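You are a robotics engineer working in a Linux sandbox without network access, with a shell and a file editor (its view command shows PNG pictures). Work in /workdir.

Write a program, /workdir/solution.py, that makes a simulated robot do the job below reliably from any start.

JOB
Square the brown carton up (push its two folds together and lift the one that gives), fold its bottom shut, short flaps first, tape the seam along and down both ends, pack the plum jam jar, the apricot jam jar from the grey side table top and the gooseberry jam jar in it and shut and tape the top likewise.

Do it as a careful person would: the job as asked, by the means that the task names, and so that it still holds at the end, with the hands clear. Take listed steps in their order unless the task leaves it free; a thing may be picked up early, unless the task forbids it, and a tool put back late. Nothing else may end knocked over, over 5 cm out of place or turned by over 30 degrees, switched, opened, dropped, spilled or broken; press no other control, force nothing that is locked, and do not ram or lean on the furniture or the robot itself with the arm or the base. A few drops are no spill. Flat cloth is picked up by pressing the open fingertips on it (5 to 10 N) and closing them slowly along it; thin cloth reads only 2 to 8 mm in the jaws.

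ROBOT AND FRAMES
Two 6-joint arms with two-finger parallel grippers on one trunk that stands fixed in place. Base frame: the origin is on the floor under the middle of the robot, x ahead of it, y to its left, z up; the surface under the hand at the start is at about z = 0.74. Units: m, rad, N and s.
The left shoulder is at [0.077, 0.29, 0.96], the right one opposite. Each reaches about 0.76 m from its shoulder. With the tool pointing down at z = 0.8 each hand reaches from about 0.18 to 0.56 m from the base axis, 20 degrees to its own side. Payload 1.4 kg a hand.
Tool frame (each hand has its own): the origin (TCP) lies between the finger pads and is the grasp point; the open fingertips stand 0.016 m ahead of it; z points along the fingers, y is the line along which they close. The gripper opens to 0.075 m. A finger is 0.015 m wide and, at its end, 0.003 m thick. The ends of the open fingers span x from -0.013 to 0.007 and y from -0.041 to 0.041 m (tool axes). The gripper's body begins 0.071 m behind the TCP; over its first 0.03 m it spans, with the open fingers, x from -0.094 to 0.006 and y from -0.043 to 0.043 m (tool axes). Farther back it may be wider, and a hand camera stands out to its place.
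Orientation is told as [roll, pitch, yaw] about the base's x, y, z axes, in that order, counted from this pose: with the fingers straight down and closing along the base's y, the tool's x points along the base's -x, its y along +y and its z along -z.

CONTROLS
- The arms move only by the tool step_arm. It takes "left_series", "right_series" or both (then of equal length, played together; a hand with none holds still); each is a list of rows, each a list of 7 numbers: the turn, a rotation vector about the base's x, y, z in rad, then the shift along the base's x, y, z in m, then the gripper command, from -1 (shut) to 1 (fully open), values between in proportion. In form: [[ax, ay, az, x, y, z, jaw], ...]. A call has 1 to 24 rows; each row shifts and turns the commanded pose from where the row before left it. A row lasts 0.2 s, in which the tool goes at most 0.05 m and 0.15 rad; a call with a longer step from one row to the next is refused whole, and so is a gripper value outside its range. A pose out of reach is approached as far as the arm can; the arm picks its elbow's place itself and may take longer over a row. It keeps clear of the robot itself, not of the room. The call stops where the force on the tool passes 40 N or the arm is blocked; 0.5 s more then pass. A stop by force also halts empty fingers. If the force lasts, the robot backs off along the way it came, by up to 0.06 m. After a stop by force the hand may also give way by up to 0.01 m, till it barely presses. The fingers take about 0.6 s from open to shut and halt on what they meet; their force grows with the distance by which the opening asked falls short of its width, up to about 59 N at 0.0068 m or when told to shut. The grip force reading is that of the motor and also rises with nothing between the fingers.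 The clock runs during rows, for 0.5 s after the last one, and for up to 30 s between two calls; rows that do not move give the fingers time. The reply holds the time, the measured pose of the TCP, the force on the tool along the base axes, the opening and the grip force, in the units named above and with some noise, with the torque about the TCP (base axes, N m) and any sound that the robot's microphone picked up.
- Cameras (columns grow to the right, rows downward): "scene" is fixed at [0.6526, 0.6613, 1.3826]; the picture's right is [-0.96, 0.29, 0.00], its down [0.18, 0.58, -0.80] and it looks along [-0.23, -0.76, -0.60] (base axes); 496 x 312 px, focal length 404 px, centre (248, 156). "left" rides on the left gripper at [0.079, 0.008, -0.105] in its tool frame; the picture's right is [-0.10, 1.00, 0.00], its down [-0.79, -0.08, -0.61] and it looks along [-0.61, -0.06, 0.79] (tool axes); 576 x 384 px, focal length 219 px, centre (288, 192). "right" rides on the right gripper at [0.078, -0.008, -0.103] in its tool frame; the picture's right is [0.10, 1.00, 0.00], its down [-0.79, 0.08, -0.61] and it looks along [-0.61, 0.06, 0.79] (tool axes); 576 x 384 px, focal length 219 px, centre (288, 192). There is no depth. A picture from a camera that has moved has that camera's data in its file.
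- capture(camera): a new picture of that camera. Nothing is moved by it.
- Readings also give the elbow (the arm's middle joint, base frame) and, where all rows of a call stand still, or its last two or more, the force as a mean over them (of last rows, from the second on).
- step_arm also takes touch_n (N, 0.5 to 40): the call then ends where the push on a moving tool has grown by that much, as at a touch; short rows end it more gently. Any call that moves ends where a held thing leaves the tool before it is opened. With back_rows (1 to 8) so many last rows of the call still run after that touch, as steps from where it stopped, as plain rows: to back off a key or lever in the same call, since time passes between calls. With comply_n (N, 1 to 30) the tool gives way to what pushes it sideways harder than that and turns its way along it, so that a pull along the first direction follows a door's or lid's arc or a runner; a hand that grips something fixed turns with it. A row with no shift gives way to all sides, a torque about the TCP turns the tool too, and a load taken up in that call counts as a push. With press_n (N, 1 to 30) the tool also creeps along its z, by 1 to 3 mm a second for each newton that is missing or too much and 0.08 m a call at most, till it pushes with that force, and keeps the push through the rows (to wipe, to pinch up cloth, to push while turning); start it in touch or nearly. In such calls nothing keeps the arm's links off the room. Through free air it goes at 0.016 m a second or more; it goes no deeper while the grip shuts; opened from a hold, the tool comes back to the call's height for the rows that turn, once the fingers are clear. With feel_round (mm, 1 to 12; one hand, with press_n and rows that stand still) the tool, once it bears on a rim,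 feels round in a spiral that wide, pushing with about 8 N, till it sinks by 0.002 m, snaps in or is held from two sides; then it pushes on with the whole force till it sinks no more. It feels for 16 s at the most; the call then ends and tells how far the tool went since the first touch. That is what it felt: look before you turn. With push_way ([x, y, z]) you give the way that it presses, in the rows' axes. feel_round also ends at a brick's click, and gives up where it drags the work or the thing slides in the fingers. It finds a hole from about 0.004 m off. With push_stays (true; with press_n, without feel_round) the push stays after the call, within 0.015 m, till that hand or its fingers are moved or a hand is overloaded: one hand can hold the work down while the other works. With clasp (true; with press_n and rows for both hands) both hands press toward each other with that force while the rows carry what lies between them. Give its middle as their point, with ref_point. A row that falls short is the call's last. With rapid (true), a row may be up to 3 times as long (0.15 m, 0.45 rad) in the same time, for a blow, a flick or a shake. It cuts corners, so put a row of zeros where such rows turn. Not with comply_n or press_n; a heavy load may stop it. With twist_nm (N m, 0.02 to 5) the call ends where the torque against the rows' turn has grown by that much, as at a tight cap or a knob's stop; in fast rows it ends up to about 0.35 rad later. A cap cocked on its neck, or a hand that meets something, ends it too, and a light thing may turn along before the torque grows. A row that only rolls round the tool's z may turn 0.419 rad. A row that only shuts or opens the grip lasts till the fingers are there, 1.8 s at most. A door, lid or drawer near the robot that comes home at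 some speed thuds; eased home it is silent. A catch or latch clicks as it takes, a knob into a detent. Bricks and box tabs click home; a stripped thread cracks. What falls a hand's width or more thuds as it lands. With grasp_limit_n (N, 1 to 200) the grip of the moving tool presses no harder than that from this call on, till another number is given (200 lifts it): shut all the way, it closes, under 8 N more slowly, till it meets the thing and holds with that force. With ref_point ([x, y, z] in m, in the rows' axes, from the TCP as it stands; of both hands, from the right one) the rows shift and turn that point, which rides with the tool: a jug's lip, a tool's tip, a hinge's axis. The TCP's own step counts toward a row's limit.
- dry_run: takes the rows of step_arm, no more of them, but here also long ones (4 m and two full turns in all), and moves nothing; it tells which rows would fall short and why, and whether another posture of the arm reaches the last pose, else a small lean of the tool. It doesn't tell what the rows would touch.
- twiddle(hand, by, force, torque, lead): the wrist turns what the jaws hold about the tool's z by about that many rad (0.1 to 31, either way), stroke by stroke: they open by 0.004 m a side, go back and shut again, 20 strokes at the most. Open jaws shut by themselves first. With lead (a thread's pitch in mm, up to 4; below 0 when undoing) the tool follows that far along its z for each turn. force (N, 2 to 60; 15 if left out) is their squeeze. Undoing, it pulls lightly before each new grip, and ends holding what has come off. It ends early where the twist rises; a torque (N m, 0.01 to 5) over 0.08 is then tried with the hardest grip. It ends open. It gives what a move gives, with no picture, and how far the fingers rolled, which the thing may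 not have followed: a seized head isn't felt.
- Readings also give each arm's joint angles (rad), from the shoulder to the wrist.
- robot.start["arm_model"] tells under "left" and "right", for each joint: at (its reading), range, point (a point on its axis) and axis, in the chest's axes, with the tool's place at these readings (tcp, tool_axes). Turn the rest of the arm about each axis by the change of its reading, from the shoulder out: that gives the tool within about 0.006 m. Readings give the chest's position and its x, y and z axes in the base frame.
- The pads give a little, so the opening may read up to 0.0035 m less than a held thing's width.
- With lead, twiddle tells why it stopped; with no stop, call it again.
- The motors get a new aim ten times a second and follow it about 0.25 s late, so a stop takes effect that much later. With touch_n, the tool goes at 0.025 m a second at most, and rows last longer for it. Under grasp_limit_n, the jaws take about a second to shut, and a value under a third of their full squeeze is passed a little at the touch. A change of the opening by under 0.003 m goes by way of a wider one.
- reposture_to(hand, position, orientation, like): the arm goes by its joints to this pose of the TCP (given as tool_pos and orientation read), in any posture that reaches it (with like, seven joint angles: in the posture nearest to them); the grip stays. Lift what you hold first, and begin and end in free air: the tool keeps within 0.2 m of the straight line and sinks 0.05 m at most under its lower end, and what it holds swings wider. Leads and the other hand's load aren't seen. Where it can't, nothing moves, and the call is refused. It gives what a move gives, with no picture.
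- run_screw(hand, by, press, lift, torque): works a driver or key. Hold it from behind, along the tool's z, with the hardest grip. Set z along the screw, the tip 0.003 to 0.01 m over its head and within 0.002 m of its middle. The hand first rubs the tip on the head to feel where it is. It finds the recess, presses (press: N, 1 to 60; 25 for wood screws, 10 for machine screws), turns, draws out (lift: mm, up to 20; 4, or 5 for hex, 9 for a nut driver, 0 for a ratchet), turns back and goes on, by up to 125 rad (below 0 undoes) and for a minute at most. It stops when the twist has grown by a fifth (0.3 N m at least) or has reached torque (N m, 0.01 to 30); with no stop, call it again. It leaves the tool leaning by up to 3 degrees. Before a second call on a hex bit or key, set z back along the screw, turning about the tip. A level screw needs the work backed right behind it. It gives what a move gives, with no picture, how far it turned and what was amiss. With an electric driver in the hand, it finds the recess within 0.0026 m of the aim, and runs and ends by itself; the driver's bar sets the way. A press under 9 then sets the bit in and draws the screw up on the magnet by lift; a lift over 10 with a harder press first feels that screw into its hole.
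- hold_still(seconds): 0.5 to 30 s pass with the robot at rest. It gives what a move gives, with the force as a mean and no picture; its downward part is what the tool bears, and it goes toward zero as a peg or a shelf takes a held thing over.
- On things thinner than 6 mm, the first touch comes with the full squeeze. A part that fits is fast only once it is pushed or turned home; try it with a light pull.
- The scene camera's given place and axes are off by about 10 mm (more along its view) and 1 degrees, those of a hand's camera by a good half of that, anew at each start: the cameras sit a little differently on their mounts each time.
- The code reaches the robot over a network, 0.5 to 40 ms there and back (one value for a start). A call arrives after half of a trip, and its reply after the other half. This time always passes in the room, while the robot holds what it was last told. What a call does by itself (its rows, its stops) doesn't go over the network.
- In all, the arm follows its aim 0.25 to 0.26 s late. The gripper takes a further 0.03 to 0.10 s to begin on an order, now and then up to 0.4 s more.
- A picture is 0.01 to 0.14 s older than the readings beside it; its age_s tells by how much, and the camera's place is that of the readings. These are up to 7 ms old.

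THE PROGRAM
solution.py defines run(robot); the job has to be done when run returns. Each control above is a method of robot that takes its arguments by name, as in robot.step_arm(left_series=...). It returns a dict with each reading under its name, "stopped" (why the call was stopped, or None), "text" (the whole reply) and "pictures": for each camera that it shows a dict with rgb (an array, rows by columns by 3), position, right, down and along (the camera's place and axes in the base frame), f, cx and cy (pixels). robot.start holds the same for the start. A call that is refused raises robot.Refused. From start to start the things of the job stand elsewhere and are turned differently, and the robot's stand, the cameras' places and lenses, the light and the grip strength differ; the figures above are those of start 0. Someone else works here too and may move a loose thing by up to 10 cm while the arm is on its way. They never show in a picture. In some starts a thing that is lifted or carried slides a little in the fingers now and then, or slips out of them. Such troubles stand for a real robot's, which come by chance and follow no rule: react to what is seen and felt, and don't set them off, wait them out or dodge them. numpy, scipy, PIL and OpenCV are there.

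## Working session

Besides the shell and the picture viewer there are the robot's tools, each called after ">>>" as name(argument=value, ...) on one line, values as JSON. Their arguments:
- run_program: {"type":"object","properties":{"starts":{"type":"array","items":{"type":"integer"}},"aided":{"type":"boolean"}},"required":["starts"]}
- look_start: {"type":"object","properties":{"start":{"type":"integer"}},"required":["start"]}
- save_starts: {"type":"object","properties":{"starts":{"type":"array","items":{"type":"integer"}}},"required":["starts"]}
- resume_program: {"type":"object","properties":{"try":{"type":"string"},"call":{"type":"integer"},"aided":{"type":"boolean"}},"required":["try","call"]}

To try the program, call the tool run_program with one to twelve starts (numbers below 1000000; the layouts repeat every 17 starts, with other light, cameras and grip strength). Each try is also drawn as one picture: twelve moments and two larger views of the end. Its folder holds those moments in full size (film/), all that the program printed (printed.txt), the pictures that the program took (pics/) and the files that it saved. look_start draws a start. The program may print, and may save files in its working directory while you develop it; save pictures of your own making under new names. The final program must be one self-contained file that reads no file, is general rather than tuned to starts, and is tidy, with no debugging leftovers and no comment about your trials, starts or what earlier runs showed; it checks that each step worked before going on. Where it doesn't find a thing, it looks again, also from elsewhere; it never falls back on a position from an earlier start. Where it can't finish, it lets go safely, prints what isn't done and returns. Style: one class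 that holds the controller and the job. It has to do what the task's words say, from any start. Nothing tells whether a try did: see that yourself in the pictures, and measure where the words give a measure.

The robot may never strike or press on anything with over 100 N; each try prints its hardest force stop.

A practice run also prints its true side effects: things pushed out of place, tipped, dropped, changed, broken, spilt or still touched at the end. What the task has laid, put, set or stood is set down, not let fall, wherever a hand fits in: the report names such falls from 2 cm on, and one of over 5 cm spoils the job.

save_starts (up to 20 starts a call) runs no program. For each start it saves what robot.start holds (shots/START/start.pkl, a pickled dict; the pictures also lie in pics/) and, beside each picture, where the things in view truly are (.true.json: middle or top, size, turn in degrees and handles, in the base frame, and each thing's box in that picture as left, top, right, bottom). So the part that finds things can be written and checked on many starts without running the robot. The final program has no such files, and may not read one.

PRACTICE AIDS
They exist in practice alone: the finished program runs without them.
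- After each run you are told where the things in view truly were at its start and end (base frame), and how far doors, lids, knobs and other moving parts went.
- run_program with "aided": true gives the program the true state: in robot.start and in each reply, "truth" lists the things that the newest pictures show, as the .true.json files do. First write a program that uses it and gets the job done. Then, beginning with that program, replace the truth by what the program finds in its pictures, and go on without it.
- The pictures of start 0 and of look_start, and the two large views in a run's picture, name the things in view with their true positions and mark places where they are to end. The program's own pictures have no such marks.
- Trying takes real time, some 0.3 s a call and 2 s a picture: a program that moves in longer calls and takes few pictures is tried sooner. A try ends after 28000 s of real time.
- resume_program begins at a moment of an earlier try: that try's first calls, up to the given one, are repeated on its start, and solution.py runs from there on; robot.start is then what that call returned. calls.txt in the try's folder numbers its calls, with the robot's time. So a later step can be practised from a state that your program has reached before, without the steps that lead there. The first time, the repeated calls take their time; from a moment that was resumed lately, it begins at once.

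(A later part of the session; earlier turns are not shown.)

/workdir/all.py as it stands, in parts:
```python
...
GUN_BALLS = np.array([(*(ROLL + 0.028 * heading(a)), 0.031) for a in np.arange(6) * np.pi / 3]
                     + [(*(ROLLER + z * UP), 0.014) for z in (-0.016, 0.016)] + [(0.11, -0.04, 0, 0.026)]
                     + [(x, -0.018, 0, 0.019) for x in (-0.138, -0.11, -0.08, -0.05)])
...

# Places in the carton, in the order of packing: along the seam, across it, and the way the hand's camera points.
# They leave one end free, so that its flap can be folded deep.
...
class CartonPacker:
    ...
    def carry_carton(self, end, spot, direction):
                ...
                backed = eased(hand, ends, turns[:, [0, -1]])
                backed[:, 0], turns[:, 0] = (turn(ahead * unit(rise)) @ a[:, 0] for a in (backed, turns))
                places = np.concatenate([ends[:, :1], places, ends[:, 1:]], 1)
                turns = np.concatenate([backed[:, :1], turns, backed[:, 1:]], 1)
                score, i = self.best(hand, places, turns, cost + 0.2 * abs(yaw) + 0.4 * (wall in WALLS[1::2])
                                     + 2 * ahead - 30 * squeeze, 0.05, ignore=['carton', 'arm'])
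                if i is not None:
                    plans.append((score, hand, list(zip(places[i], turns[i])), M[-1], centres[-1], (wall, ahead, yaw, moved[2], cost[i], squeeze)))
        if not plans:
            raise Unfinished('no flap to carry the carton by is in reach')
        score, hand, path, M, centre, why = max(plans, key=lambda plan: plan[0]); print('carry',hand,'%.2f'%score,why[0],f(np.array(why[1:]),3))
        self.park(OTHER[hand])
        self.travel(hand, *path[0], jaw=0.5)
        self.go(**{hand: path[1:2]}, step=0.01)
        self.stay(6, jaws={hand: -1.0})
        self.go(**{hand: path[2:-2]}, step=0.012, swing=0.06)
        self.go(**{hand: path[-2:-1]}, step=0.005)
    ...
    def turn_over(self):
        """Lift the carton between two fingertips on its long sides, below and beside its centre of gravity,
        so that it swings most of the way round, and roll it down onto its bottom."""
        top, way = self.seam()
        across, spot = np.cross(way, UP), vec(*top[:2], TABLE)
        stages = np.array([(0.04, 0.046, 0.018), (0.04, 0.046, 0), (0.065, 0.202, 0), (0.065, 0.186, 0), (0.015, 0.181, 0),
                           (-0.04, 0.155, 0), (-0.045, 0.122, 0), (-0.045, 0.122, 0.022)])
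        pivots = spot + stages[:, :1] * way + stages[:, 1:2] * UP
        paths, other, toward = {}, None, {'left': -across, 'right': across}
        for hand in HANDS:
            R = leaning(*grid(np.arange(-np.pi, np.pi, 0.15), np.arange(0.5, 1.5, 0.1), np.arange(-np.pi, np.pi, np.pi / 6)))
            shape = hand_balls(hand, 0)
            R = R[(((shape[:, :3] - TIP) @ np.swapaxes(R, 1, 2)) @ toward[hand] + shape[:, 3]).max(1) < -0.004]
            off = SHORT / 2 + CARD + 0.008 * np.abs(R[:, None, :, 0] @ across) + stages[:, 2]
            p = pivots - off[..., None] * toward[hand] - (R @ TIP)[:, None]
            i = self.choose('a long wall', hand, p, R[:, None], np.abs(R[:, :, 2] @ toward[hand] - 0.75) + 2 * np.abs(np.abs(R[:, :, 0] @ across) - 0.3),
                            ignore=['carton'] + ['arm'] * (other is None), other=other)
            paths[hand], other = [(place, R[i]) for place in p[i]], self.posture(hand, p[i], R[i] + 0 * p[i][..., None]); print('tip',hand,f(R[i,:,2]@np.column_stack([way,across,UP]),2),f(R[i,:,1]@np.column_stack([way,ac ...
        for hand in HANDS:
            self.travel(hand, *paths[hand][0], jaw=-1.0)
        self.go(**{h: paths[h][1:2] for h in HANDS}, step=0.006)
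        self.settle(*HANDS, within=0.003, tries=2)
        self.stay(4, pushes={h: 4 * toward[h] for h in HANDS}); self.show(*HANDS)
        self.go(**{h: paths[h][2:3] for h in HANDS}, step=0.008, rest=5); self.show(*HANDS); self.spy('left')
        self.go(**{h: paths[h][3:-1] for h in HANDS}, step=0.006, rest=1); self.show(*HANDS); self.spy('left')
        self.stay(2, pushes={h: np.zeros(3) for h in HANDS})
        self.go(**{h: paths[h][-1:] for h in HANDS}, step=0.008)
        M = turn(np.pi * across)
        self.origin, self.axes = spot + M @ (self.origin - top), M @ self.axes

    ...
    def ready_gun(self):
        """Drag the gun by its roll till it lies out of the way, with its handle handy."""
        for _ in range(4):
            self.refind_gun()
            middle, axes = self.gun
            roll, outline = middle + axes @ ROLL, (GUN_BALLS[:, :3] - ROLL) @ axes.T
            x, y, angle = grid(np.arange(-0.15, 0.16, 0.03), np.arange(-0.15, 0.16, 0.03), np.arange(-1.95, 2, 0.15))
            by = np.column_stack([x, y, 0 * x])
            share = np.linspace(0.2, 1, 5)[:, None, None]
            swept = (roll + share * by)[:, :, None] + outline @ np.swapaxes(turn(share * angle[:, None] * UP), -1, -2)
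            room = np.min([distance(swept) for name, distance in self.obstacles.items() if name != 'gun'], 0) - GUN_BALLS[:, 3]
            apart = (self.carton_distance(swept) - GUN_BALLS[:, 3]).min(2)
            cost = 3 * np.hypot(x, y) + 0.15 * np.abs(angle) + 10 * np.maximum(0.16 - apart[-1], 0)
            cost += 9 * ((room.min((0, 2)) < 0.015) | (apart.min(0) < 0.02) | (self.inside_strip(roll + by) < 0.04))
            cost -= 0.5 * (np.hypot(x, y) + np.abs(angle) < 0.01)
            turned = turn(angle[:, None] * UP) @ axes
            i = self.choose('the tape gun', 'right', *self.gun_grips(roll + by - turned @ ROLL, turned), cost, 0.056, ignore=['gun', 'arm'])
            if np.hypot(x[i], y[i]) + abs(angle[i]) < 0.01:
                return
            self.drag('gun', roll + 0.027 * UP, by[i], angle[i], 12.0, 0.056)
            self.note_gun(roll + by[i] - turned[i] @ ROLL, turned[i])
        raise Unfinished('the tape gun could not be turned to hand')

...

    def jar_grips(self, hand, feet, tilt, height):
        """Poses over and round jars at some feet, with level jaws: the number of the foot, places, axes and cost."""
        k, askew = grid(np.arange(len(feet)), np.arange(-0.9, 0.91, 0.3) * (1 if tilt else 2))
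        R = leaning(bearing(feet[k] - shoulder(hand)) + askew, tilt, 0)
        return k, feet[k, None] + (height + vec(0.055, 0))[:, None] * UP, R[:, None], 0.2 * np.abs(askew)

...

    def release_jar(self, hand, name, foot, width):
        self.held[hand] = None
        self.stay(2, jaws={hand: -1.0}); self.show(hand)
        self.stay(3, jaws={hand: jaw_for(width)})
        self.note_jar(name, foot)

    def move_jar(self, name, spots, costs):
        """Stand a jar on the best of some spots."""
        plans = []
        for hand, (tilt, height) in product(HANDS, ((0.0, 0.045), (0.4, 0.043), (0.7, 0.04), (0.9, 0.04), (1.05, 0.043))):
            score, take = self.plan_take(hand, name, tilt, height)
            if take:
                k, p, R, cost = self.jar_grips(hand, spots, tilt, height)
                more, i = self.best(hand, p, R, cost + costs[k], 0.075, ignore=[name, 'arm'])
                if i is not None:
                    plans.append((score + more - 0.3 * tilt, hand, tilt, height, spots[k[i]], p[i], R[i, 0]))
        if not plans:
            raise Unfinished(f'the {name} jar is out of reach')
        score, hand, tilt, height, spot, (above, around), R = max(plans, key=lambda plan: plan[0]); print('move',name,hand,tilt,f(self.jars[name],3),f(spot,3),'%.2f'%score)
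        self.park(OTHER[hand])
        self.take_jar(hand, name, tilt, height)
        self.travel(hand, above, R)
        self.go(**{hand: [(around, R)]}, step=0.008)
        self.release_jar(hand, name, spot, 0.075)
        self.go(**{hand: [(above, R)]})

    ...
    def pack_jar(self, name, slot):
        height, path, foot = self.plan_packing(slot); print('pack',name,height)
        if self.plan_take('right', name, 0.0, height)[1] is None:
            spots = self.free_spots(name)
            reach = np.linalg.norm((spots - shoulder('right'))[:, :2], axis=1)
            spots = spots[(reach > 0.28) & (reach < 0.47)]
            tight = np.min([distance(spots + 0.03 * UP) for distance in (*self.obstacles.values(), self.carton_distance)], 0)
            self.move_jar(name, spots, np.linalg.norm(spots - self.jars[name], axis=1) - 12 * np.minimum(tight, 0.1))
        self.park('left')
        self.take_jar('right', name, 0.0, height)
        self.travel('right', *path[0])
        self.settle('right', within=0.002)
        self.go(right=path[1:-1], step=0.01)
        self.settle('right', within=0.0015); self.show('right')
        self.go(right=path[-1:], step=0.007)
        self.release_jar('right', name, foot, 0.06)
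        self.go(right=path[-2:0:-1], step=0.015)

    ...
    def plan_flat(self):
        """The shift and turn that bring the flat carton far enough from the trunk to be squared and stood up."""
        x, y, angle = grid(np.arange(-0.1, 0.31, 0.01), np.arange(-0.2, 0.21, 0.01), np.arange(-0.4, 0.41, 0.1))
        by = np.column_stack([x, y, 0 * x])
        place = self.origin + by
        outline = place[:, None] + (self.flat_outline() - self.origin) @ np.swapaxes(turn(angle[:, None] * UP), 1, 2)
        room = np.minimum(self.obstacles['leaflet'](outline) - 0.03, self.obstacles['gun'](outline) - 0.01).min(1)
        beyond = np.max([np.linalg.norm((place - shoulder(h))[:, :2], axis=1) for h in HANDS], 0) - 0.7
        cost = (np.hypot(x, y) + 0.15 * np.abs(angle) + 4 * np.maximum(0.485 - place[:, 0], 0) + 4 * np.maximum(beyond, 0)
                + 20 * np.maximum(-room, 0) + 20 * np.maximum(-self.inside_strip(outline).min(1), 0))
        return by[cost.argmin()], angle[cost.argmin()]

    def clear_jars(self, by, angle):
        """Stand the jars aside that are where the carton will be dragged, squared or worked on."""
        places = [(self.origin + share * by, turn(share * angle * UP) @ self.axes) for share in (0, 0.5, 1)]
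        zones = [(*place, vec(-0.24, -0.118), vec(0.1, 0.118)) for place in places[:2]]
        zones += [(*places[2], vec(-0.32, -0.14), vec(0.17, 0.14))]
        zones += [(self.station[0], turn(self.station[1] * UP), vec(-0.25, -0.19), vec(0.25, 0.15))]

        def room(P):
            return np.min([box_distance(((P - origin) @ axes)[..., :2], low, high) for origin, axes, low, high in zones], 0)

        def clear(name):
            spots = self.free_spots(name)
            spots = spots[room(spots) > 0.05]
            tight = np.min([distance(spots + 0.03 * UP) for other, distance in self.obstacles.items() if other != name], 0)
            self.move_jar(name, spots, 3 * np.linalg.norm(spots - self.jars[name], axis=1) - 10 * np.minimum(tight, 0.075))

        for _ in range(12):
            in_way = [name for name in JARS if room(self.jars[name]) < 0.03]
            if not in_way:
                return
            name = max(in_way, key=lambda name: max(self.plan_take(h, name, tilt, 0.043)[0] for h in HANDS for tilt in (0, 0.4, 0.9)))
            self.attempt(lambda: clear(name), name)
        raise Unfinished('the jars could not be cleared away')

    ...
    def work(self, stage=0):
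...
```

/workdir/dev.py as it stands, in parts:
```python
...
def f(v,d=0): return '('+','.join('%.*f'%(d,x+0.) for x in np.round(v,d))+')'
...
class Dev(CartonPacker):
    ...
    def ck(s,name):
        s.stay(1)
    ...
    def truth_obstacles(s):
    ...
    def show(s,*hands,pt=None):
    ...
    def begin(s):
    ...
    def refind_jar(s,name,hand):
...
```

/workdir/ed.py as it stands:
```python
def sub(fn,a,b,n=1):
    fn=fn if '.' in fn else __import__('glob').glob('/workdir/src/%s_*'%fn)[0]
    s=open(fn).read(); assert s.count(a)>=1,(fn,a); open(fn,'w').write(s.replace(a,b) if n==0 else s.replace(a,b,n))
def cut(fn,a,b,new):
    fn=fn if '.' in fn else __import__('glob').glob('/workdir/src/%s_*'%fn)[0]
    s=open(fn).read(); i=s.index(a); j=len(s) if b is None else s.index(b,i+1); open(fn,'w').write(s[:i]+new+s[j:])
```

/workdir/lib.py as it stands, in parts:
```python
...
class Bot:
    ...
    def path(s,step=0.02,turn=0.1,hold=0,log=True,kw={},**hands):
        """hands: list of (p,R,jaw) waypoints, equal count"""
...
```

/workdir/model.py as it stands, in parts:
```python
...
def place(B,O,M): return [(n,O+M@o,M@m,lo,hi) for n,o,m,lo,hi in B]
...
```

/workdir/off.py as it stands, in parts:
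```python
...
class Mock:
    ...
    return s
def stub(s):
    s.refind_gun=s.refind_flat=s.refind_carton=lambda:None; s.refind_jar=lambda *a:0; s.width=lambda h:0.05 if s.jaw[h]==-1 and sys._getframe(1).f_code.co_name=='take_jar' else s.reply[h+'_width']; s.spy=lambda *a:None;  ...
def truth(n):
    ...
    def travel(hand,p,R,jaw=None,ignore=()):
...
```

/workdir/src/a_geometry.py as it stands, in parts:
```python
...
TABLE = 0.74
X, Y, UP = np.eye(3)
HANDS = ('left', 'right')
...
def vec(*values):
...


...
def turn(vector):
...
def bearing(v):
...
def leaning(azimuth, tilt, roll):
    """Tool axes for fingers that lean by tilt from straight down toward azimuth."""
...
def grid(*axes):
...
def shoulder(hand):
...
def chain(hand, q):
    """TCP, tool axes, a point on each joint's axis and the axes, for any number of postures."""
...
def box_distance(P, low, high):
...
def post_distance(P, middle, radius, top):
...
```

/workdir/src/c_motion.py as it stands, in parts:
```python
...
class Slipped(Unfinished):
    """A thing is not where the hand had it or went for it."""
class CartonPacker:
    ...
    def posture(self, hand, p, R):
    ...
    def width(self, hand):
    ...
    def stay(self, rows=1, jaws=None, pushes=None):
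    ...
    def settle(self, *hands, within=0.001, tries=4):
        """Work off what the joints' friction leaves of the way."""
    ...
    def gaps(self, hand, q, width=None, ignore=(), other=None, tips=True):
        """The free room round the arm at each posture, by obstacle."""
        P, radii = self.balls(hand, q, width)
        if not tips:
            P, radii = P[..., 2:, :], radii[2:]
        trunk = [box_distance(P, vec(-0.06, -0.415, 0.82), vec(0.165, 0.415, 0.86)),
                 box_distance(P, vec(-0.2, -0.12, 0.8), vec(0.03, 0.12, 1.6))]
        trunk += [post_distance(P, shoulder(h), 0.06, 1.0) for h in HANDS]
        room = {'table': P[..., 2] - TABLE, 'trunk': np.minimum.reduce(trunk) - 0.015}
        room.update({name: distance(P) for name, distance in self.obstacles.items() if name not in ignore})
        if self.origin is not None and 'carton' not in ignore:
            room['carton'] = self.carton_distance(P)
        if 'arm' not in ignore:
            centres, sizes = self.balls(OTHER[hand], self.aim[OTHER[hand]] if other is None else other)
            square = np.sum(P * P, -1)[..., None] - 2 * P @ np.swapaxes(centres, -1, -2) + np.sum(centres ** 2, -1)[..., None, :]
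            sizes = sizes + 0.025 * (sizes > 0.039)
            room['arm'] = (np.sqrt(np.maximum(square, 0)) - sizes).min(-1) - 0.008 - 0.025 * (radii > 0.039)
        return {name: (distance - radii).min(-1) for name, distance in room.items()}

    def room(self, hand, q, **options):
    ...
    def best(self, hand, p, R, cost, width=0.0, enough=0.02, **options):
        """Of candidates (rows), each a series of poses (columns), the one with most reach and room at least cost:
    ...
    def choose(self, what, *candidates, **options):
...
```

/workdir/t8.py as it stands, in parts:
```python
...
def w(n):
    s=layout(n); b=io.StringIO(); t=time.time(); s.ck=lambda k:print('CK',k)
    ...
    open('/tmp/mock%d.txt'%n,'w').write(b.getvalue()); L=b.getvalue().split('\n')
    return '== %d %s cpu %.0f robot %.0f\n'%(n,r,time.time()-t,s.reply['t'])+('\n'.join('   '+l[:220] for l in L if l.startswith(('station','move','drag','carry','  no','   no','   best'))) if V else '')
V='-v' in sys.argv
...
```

```bash
cd /workdir && cat > e1.py <<'EOF'
from ed import *
sub('off.py',"def stub(s):\n    ","def stub(s):\n    s.command=lambda h,q,push:chain(h,q)[:2]; ")
sub('h',"0.485 - place[:, 0]","0.46 - place[:, 0]")
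sub('h',"self.obstacles['gun'](outline) - 0.01).min(1)","self.obstacles['gun'](outline) - 0.01).min(1)\n        room = np.minimum(room, self.obstacles['gun'](outline[:, 1]) - 0.06)")
sub('h',"""            spots = spots[room(spots) > 0.05]
            tight = np.min([distance(spots + 0.03 * UP) for other, distance in self.obstacles.items() if other != name], 0)
            self.move_jar(name, spots, 3 * np.linalg.norm(spots - self.jars[name], axis=1) - 10 * np.minimum(tight, 0.075))
""","""            tight = np.min([distance(spots + 0.03 * UP) for other, distance in self.obstacles.items() if other != name], 0)
            costs = 3 * np.linalg.norm(spots - self.jars[name], axis=1) - 10 * np.minimum(tight, 0.075)
            costs += np.where(room(spots) < 0.045, 8 * np.linalg.norm(spots - shoulder('left'), axis=1) - 3, 0)
            self.move_jar(name, spots, costs)
""")
sub('h',"""            name = max(in_way, key=lambda name: max(self.plan_take(h, name, tilt, 0.043)[0] for h in HANDS for tilt in (0, 0.4, 0.9)))
""","""            free = [name for name in in_way if any(self.plan_take(h, name, hold)[1] for h in HANDS for hold in HOLDS)]
            name = max(free or in_way, key=lambda name: np.linalg.norm(self.jars[name] - shoulder('left')))
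""")
sub('b',"# Places in the carton,","""# Ways to hold a jar: the lean of the fingers, the height of the grip and how far it is short of the middle.
HOLDS = ((0.0, 0.045, 0), (0.4, 0.043, 0), (0.7, 0.04, 0), (0.9, 0.04, 0), (1.05, 0.045, 0.002), (1.15, 0.055, 0.005))

# Places in the carton,""")
cut('g',"    def jar_grips(","    def release_jar",'''    def jar_grips(self, hand, feet, hold):
        """Poses over and round jars at some feet, with level jaws: the number of the foot, places, axes and cost."""
        tilt, height, short = hold
        k, askew = grid(np.arange(len(feet)), np.arange(-0.9, 0.91, 0.3) * (1 if tilt else 2))
        R = leaning(bearing(feet[k] - shoulder(hand)) + askew, tilt, 0)
        p = feet[k] - short * np.cross(R[:, :, 1], UP)
        return k, p[:, None] + (height + vec(0.055, 0))[:, None] * UP, R[:, None], 0.2 * np.abs(askew)

    def plan_take(self, hand, name, hold):
        _, p, R, cost = self.jar_grips(hand, self.jars[name][None], hold)
        score, i = self.best(hand, p, R, cost, 0.075, 0.012, ignore=[name, 'arm'])
        return score, None if i is None else (p[i], R[i, 0])

    def take_jar(self, hand, name, hold):
        """Go for a jar, make sure from above that it still stands there, and lift it."""
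        for _ in range(3):
            take = self.plan_take(hand, name, hold)[1]
            if take is None:
                break
            self.travel(hand, take[0][0], take[1], jaw=1.0)
            if self.refind_jar(name, hand) < 0.012:
                break
        take = self.plan_take(hand, name, hold)[1]
        if take is None:
            raise Slipped(f'the {name} jar has been moved')
        (above, around), R = take
        self.travel(hand, above, R)
        self.go(**{hand: [(around, R)]}, step=0.012)
        self.settle(hand, within=0.002)
        self.stay(5, jaws={hand: -1.0}); self.show(hand)
        if abs(self.width(hand) - 0.05) > 0.004:
            self.go(**{hand: [(around, R), (above, R)]}, jaws={hand: 1.0})
            raise Slipped(f'the fingers missed the {name} jar')
        foot = (self.jars[name] - around) @ R
        middle = foot + JAR_HEIGHT / 2 * R[2]
        self.held[hand] = {'weight': 1.0, 'middle': middle, 'point': foot, 'balls': np.array([(*middle, 0.036)])}
        del self.obstacles[name]
        self.go(**{hand: [(above, R)]}, step=0.012); self.show(hand)

''')
cut('g',"        for hand, (tilt, height) in","        if not plans:","""        for hand, hold in product(HANDS, HOLDS):
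            score, take = self.plan_take(hand, name, hold)
            if take:
                k, p, R, cost = self.jar_grips(hand, spots, hold)
                more, i = self.best(hand, p, R, cost + costs[k], 0.075, ignore=[name, 'arm'])
                if i is not None:
                    plans.append((score + more - 0.3 * hold[0], hand, hold, spots[k[i]], p[i], R[i, 0]))
""")
sub('g',"score, hand, tilt, height, spot,","score, hand, hold, spot,")
sub('g',"print('move',name,hand,tilt,","print('move',name,hand,hold[0],")
sub('g',"self.take_jar(hand, name, tilt, height)","self.take_jar(hand, name, hold)")
sub('g',"name, 0.0, height)","name, (0.0, height, 0))",0)
cut('d',"            R = R[(((shape","        for hand in HANDS:\n            self.travel","""            R = R[(((shape[:, :3] - TIP) @ np.swapaxes(R, 1, 2)) @ toward[hand] + shape[:, 3]).max(1) < -0.004]
            k, rolled = grid(np.arange(len(R)), (0, -0.3, 0.3, -0.6, 0.6))
            R = turn(rolled[:, None, None] * stages[:, 3:] * across) @ R[k, None]
            off = SHORT / 2 + CARD + 0.008 * np.abs(R[..., 0] @ across) + stages[:, 2]
            p = pivots - off[..., None] * toward[hand] - R @ TIP
            cost = np.abs(R[:, 0, :, 2] @ toward[hand] - 0.75) + 2 * np.abs(np.abs(R[:, 0, :, 0] @ across) - 0.3) + np.abs(rolled)
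            i = self.choose('a long wall', hand, p, R, cost, ignore=['carton'] + ['arm'] * (other is None), other=other)
            paths[hand], other = list(zip(p[i], R[i])), self.posture(hand, p[i], R[i]); print('tip',hand,rolled[i],f(R[i,0,:,2]@np.column_stack([way,across,UP]),2),f(R[i,0,:,1]@np.column_stack([way,across,UP]),2))
""")
cut('d',"        stages = np.array([(0.04","        pivots","""        stages = np.array([(0.04, 0.046, 0.018, 0), (0.04, 0.046, 0, 0), (0.065, 0.202, 0, 0.5), (0.065, 0.186, 0, 0.5),
                           (0.015, 0.181, 0, 0.75), (-0.04, 0.155, 0, 1), (-0.045, 0.122, 0, 1), (-0.045, 0.122, 0.022, 1)])
""")
EOF
python3 e1.py; sed -i "s/'station','move','drag','carry',/'move','drag','carry','tip left',/" t8.py; time python3 t8.py -v | sed 's/,0.740)/)/g; s/,0.000)/)/g' | cut -c1-150
```

```text
== 0 done cpu 31 robot 802
   move gooseberry right 0.9 (0.657,-0.061) (0.668,0.001) 3.40
   move apricot left 0.7 (0.568,0.063) (0.580,0.089) 3.65
   drag carton right (0.040,0.000) -0.00 score 1.60
   carry left 0.95 back (0.150,1.529,0.400,0.490,0.015)
   drag gun right (0.000,-0.030) -0.90 score 1.60
   tip left -0.3 (-0.48,-0.69,-0.54) (-0.14,0.67,-0.73)
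   move plum left 0.9 (0.693,0.174) (0.368,-0.300) 3.53
   move apricot left 0.9 (0.580,0.089) (0.368,-0.300) 3.66
   move gooseberry left 0.9 (0.668,0.001) (0.368,-0.300) 3.61
== 1 done cpu 32 robot 823
   move gooseberry right 0.9 (0.632,-0.249) (0.630,0.047) 2.73
   move plum right 0.9 (0.668,-0.147) (0.683,-0.042) 2.67
   move apricot left 0.9 (0.592,-0.074) (0.683,0.135) 3.00
   carry right 0.92 back (0.150,-1.666,0.000,0.100,0.015)
   drag gun right (0.000,0.000) 0.90 score 1.60
   tip left -0.3 (-0.59,-0.60,-0.54) (-0.03,0.68,-0.73)
   move plum right 0.9 (0.683,-0.042) (0.435,-0.360) 3.73
   move apricot left 0.9 (0.683,0.135) (0.347,-0.307) 3.57
   move gooseberry right 0.9 (0.630,0.047) (0.435,-0.360) 3.68
== 2 FAIL Unfinished('the jars could not be cleared away') work place_flat clear_jars cpu 4 robot 166
   move plum left 0.0 (0.383,0.275) (0.291,0.257) 4.09
   move plum left 0.0 (0.291,0.257) (0.291,0.257) 4.37
   move plum left 0.0 (0.291,0.257) (0.291,0.257) 4.37
   move plum left 0.0 (0.291,0.257) (0.291,0.257) 4.37
   move plum left 0.0 (0.291,0.257) (0.291,0.257) 4.37
   move plum left 0.0 (0.291,0.257) (0.291,0.257) 4.37
   move plum left 0.0 (0.291,0.257) (0.291,0.257) 4.37
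   move plum left 0.0 (0.291,0.257) (0.291,0.257) 4.37
   move plum left 0.0 (0.291,0.257) (0.291,0.257) 4.37
   move plum left 0.0 (0.291,0.257) (0.291,0.257) 4.37
   move plum left 0.0 (0.291,0.257) (0.291,0.257) 4.37
   move plum left 0.0 (0.291,0.257) (0.291,0.257) 4.37
== 3 done cpu 35 robot 800
   move apricot right 0.9 (0.735,-0.262) (0.642,-0.033) 2.90
   move plum right 1.05 (0.672,-0.165) (0.659,0.055) 1.80
   drag carton right (0.030,0.030) -0.00 score 1.60
   carry right 1.00 back (0.150,-1.666,0.000,0.290,0.015)
   drag gun right (-0.030,0.000) 0.75 score 1.60
   tip left -0.3 (-0.69,-0.48,-0.54) (-0.28,0.86,-0.42)
   move plum left 0.9 (0.659,0.055) (0.341,-0.298) 3.47
   move apricot right 0.9 (0.642,-0.033) (0.465,-0.422) 3.64
   move gooseberry right 1.05 (0.721,-0.091) (0.465,-0.422) 2.70
== 4 done cpu 35 robot 808
   move apricot left 0.7 (0.555,-0.027) (0.573,0.138) 3.18
   move gooseberry left 0.4 (0.508,0.049) (0.504,0.209) 3.34
   drag carton right (0.090,0.000) -0.00 score 1.60
   carry left 0.85 back (0.300,1.492,0.400,0.300,0.015)
   drag gun right (0.000,0.000) 0.75 score 1.60
   tip left 0.0 (-0.57,-0.62,-0.54) (-0.05,0.68,-0.73)
   move plum left 0.9 (0.696,0.104) (0.354,-0.283) 2.89
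   move apricot left 0.9 (0.573,0.138) (0.354,-0.283) 3.57
   move gooseberry left 0.7 (0.504,0.209) (0.337,-0.230) 3.54
== 5 done cpu 37 robot 848
   move plum right 0.9 (0.542,-0.253) (0.609,0.041) 2.77
   move gooseberry right 0.9 (0.606,-0.074) (0.681,-0.028) 3.11
   move apricot left 0.7 (0.470,-0.180) (0.660,0.131) 2.65
   drag carton right (0.150,0.080) -0.00 score 1.60
   carry right 1.03 back (0.150,-1.678,0.000,0.200,0.015)
   drag gun right (0.000,0.000) 0.45 score 1.60
   tip left -0.3 (-0.63,-0.63,-0.45) (-0.07,0.63,-0.77)
   move plum left 0.9 (0.609,0.041) (0.350,-0.299) 3.69
   move apricot left 0.9 (0.660,0.131) (0.350,-0.299) 3.59
   move gooseberry right 0.9 (0.681,-0.028) (0.422,-0.369) 3.61
== 6 FAIL Unfinished('the jars could not be cleared away') work place_flat clear_jars cpu 5 robot 177
   move apricot left 0.9 (0.605,-0.090) (0.685,0.054) 3.19
   move gooseberry left 0.7 (0.486,-0.129) (0.612,0.122) 2.83
   move plum left 0.0 (0.366,-0.002) (0.332,0.042) 3.31
   move plum left 0.0 (0.332,0.042) (0.332,0.042) 3.47
   move plum left 0.0 (0.332,0.042) (0.332,0.042) 3.47
   move plum left 0.0 (0.332,0.042) (0.332,0.042) 3.47
   move plum left 0.0 (0.332,0.042) (0.332,0.042) 3.47
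   move plum left 0.0 (0.332,0.042) (0.332,0.042) 3.47
   move plum left 0.0 (0.332,0.042) (0.332,0.042) 3.47
   move plum left 0.0 (0.332,0.042) (0.332,0.042) 3.47
   move plum left 0.0 (0.332,0.042) (0.332,0.042) 3.47
   move plum left 0.0 (0.332,0.042) (0.332,0.042) 3.47
== 7 done cpu 36 robot 825
   move gooseberry right 0.9 (0.664,-0.063) (0.643,0.040) 3.25
   move plum left 0.4 (0.462,-0.049) (0.572,0.181) 3.03
   move apricot left 0.7 (0.545,0.088) (0.660,0.234) 3.18
   drag carton right (0.110,0.020) -0.00 score 1.60
   carry left 0.99 back (0.150,1.533,0.400,0.450,0.015)
   drag gun right (0.000,0.000) 0.60 score 1.60
   tip left -0.3 (-0.51,-0.73,-0.45) (-0.19,0.61,-0.77)
   move plum left 0.7 (0.572,0.181) (0.342,-0.261) 3.69
   move apricot left 0.7 (0.660,0.234) (0.342,-0.261) 3.60
   move gooseberry left 0.9 (0.643,0.040) (0.342,-0.261) 3.71
== 8 done cpu 25 robot 825
   move apricot right 0.9 (0.622,-0.168) (0.645,-0.011) 3.14
   move plum left 0.7 (0.544,-0.103) (0.610,0.095) 3.12
   move gooseberry left 0.9 (0.511,0.038) (0.681,0.165) 2.97
   drag carton right (0.030,0.000) -0.00 score 1.60
   carry right 0.99 back (0.150,-1.648,0.000,0.340,0.015)
   drag gun right (0.000,0.000) -1.35 score 1.60
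   tip left -0.3 (-0.68,-0.50,-0.54) (-0.29,0.86,-0.42)
   move plum left 0.9 (0.610,0.095) (0.345,-0.277) 3.43
   move apricot right 0.9 (0.645,-0.011) (0.451,-0.383) 3.54
   move gooseberry left 0.9 (0.681,0.165) (0.345,-0.277) 3.34
== 9 done cpu 28 robot 765
   move plum right 0.9 (0.600,-0.095) (0.659,-0.016) 3.38
   carry right 0.95 back (0.150,-1.657,0.000,0.100,0.015)
   drag gun right (-0.030,0.000) 0.90 score 1.60
   tip left -0.3 (-0.68,-0.49,-0.54) (-0.28,0.86,-0.42)
   move plum right 0.9 (0.659,-0.016) (0.394,-0.387) 3.67
   move apricot right 1.15 (0.771,-0.179) (0.429,-0.387) 1.97
   move gooseberry right 1.05 (0.723,-0.094) (0.411,-0.405) 2.67
== 10 done cpu 33 robot 816
   move gooseberry right 1.05 (0.745,-0.190) (0.746,-0.141) 2.58
   move plum right 0.9 (0.648,-0.273) (0.622,0.018) 2.80
   move apricot right 0.9 (0.618,-0.100) (0.675,-0.070) 3.48
   drag carton right (0.030,0.030) -0.00 score 1.60
   carry right 1.00 back (0.150,-1.666,0.000,0.290,0.015)
   drag gun right (-0.030,0.000) 0.75 score 1.60
   tip left -0.3 (-0.69,-0.48,-0.54) (-0.28,0.86,-0.42)
   move plum right 0.9 (0.622,0.018) (0.392,-0.389) 3.66
   move apricot right 0.9 (0.675,-0.070) (0.463,-0.424) 3.72
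   move gooseberry right 1.05 (0.746,-0.141) (0.463,-0.424) 2.51
== 11 done cpu 40 robot 798
   move plum right 0.9 (0.580,0.004) (0.647,0.033) 3.46
   move gooseberry left 0.4 (0.541,0.090) (0.569,0.133) 3.68
   drag carton right (0.020,0.030) -0.00 score 1.60
   carry right 0.80 right (0.000,-1.207,0.000,0.540,0.015)
   drag gun right (0.000,0.000) -0.75 score 1.60
   tip left -0.3 (-0.51,-0.73,-0.45) (-0.19,0.61,-0.77)
   move plum left 0.9 (0.647,0.033) (0.368,-0.288) 3.64
   move apricot left 0.9 (0.694,0.144) (0.368,-0.288) 3.53
   move gooseberry left 0.9 (0.569,0.133) (0.368,-0.288) 3.66
== 12 FAIL Unfinished('the right arm finds no free way') work shut_and_tape lay_gun travel cpu 23 robot 387
   move apricot left 0.9 (0.606,-0.069) (0.671,0.021) 3.29
   move gooseberry left 0.4 (0.460,-0.079) (0.527,0.160) 3.08
   move plum left 0.7 (0.463,0.022) (0.599,0.091) 3.22
   drag carton right (0.130,0.070) -0.00 score 1.60
   carry right 0.86 right (0.000,-1.379,0.000,0.490,0.015)
   drag gun right (0.000,0.000) 0.75 score 1.22
      no route right (0.278,0.075,1.052) (1.29,-0.07,2.43,-0.81,2.11,-0.54) {'trunk': 24, 'carton': 31}
      no route right (0.084,-0.492,0.813) (-1.67,-0.04,2.59,0.59,1.57,1.40) {'trunk': -23, 'leaflet': 34}
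== 13 done cpu 26 robot 819
   move gooseberry right 1.15 (0.761,-0.177) (0.750,-0.117) 2.13
   move apricot right 0.9 (0.651,-0.068) (0.662,0.007) 3.39
   move plum left 0.9 (0.520,-0.158) (0.591,0.078) 2.94
   drag carton right (0.050,0.020) -0.00 score 1.60
   carry right 1.01 back (0.150,-1.316,0.000,0.350,0.015)
   drag gun right (-0.030,0.000) 0.60 score 1.60
   tip left -0.3 (-0.59,-0.60,-0.54) (-0.03,0.68,-0.73)
   move plum right 0.9 (0.591,0.078) (0.503,-0.364) 3.68
   move apricot right 0.9 (0.662,0.007) (0.503,-0.364) 3.73
   move gooseberry right 1.15 (0.750,-0.117) (0.521,-0.347) 2.38
== 14 done cpu 27 robot 796
   move apricot left 0.7 (0.463,-0.077) (0.663,0.130) 2.88
   drag carton right (0.030,0.000) -0.00 score 1.60
   carry right 0.99 back (0.150,-1.657,0.000,0.340,0.015)
   drag gun right (-0.030,0.000) 0.75 score 1.60
   tip left -0.3 (-0.68,-0.49,-0.54) (-0.28,0.86,-0.42)
   move plum right 0.9 (0.648,0.025) (0.398,-0.383) 3.65
   move apricot left 0.9 (0.663,0.130) (0.345,-0.294) 3.43
   move gooseberry right 1.05 (0.737,-0.074) (0.416,-0.400) 2.43
== 15 done cpu 29 robot 830
   move gooseberry right 0.9 (0.627,-0.140) (0.637,0.050) 2.93
   move plum left 0.9 (0.575,-0.079) (0.567,0.120) 3.08
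   move apricot left 0.7 (0.416,0.033,0.741) (0.655,0.138) 2.65
   drag carton right (0.030,0.000) -0.00 score 1.60
   carry left 1.04 back (0.150,1.638,0.400,0.350,0.015)
   drag gun right (0.000,0.000) 0.90 score 1.44
   tip left -0.3 (-0.51,-0.73,-0.45) (-0.19,0.61,-0.77)
   move plum left 0.7 (0.567,0.120) (0.337,-0.251) 3.72
   move apricot left 0.7 (0.655,0.138) (0.337,-0.251) 3.66
   move gooseberry left 0.7 (0.637,0.050) (0.337,-0.251) 3.73
== 16 done cpu 27 robot 822
   move apricot right 1.15 (0.782,-0.210) (0.751,-0.103) 1.86
   move plum right 0.9 (0.561,-0.167) (0.675,-0.038) 3.09
   move gooseberry left 0.7 (0.557,-0.038) (0.616,0.047) 3.43
   drag carton right (0.050,0.040) -0.00 score 1.60
   carry right 1.02 back (0.150,-1.530,0.000,0.390,0.015)
   drag gun right (-0.090,0.060) -1.50 score 1.45
   tip left -0.3 (-0.59,-0.60,-0.54) (-0.03,0.68,-0.73)
   move plum right 0.9 (0.675,-0.038) (0.396,-0.358) 3.70
   move apricot right 1.05 (0.751,-0.103) (0.415,-0.375) 1.67
   move gooseberry right 0.9 (0.616,0.047) (0.396,-0.358) 3.67
real	3m59.203s
user	7m43.289s
sys	0m3.212s
```

```bash
cd /workdir && cat > e1.py <<'EOF'
from ed import *
sub('h',"8 * np.linalg.norm(spots - shoulder('left'), axis=1) - 3, 0)","2 + 8 * np.maximum(np.linalg.norm(spots - shoulder('left'), axis=1) - 0.65, 0), 0)")
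cut('c',"        trunk = [box_distance","        room.update({name: distance(P)","        room = {'table': P[..., 2] - TABLE, 'trunk': trunk_distance(P)}\n")
open('src/a_geometry.py','a').write('''

def trunk_distance(P):
    """Distance from the robot's beam, mast and shoulders, with some to spare."""
    parts = [box_distance(P, vec(-0.06, -0.415, 0.82), vec(0.165, 0.415, 0.86)), box_distance(P, vec(-0.2, -0.12, 0.8), vec(0.03, 0.12, 1.6))]
    return np.minimum.reduce(parts + [post_distance(P, shoulder(h), 0.06, 1.0) for h in HANDS]) - 0.015
''')
sub('f',"            cost -= 0.5 *","            cost += 30 * np.maximum(0.015 - (trunk_distance(swept[-1] + 0.07 * UP) - GUN_BALLS[:, 3]).min(1), 0)\n            cost -= 0.5 *")
EOF
python3 e1.py; python3 t8.py -v 2 6 12 15 | sed 's/,0.740)/)/g; s/,0.000)/)/g' | cut -c1-150
cat > solution.py <<'EOF'
import sys; sys.path.insert(0,'/workdir')
from dev import *
def run(robot):
    s=Dev(robot); s.begin(); s.truth_obstacles(); s.ck('calibrated'); s.work()
EOF
```

```text
== 2 FAIL Unfinished('the gun is out of reach') work shut_and_tape ready_gun drag cpu 6 robot 218
   move plum left 0.0 (0.383,0.275) (0.434,0.345) 3.69
   drag carton left (-0.014,0.011) 0.20 score 1.60
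   carry right -1.29 back (0.600,-2.367,0.000,0.300,-0.030)
== 6 FAIL Unfinished('the right arm finds no free way') work shut_and_tape lay_gun travel cpu 23 robot 389
   move apricot left 0.9 (0.605,-0.090) (0.685,0.054) 3.19
   move gooseberry left 0.7 (0.486,-0.129) (0.612,0.122) 2.83
   move plum left 0.0 (0.366,-0.002) (0.502,0.225) 3.15
   drag carton right (0.200,0.120) -0.00 score 1.60
   carry left 0.84 back (0.300,1.520,0.400,0.250,0.015)
   drag gun right (0.000,0.000) 0.45 score 1.60
      no route right (0.242,0.121,1.052) (1.43,0.06,2.30,-0.81,2.23,-0.54) {'trunk': 1, 'carton': 31, 'arm': 28}
      no route right (0.067,-0.546,0.813) (-1.72,0.11,2.42,0.60,1.57,1.67) {'leaflet': 36}
== 12 done cpu 37 robot 822
   move apricot left 0.9 (0.606,-0.069) (0.671,0.021) 3.29
   move gooseberry left 0.4 (0.460,-0.079) (0.527,0.160) 3.08
   move plum left 0.7 (0.463,0.022) (0.599,0.091) 3.22
   drag carton right (0.130,0.070) -0.00 score 1.60
   carry right 0.86 right (0.000,-1.379,0.000,0.490,0.015)
   drag gun right (0.030,-0.060) 0.60 score 1.60
   tip left -0.3 (-0.50,-0.74,-0.45) (-0.19,0.61,-0.77)
   move plum left 0.7 (0.599,0.091) (0.340,-0.250) 3.66
   move apricot left 0.9 (0.671,0.021) (0.358,-0.302) 3.68
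   move gooseberry left 0.7 (0.527,0.160) (0.340,-0.250) 3.70
== 15 FAIL Unfinished('the right arm finds no free way') work shut_and_tape lay_gun travel cpu 20 robot 385
   move gooseberry right 0.9 (0.627,-0.140) (0.637,0.050) 2.93
   move plum left 0.9 (0.575,-0.079) (0.567,0.120) 3.08
   move apricot left 0.7 (0.416,0.033,0.741) (0.655,0.138) 2.65
   drag carton right (0.030,0.000) -0.00 score 1.60
   carry left 1.04 back (0.150,1.638,0.400,0.350,0.015)
   drag gun right (0.030,-0.060) 0.75 score 1.60
      no route right (0.282,0.069,1.052) (1.27,-0.09,2.44,-0.81,2.09,-0.54) {'trunk': 27, 'carton': 31}
      no route right (0.117,-0.540,0.813) (-1.51,0.10,2.44,0.59,1.57,1.75) {}
```

```bash
cd /workdir; ls; wc -l src/*.py dev.py off.py t8.py; cat solution.py
```

```text
__pycache__
all.py
an1.py
an2.py
an3.py
an4.py
an5.py
an6.py
an7.py
an8.py
bak
body.py
dev.py
e1.py
ed.py
lay.py
lib.py
log.txt
model.py
mont.py
off.py
pics
rd.py
runs
shots
solution.py
src
start0
t1.py
t2.py
t3.py
t4.py
t5.py
t6.py
t7.py
t8.py
tips.py
v
viz.py
  204 src/a_geometry.py
  166 src/b_things.py
  424 src/c_motion.py
  146 src/d_carton.py
  186 src/e_flaps.py
  130 src/f_tape.py
  111 src/g_jars.py
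   83 src/h_layout.py
   65 src/k_job.py
  132 dev.py
   56 off.py
   15 t8.py
 1718 total
import sys; sys.path.insert(0,'/workdir')
from dev import *
def run(robot):
    s=Dev(robot); s.begin(); s.truth_obstacles(); s.ck('calibrated'); s.work()
```

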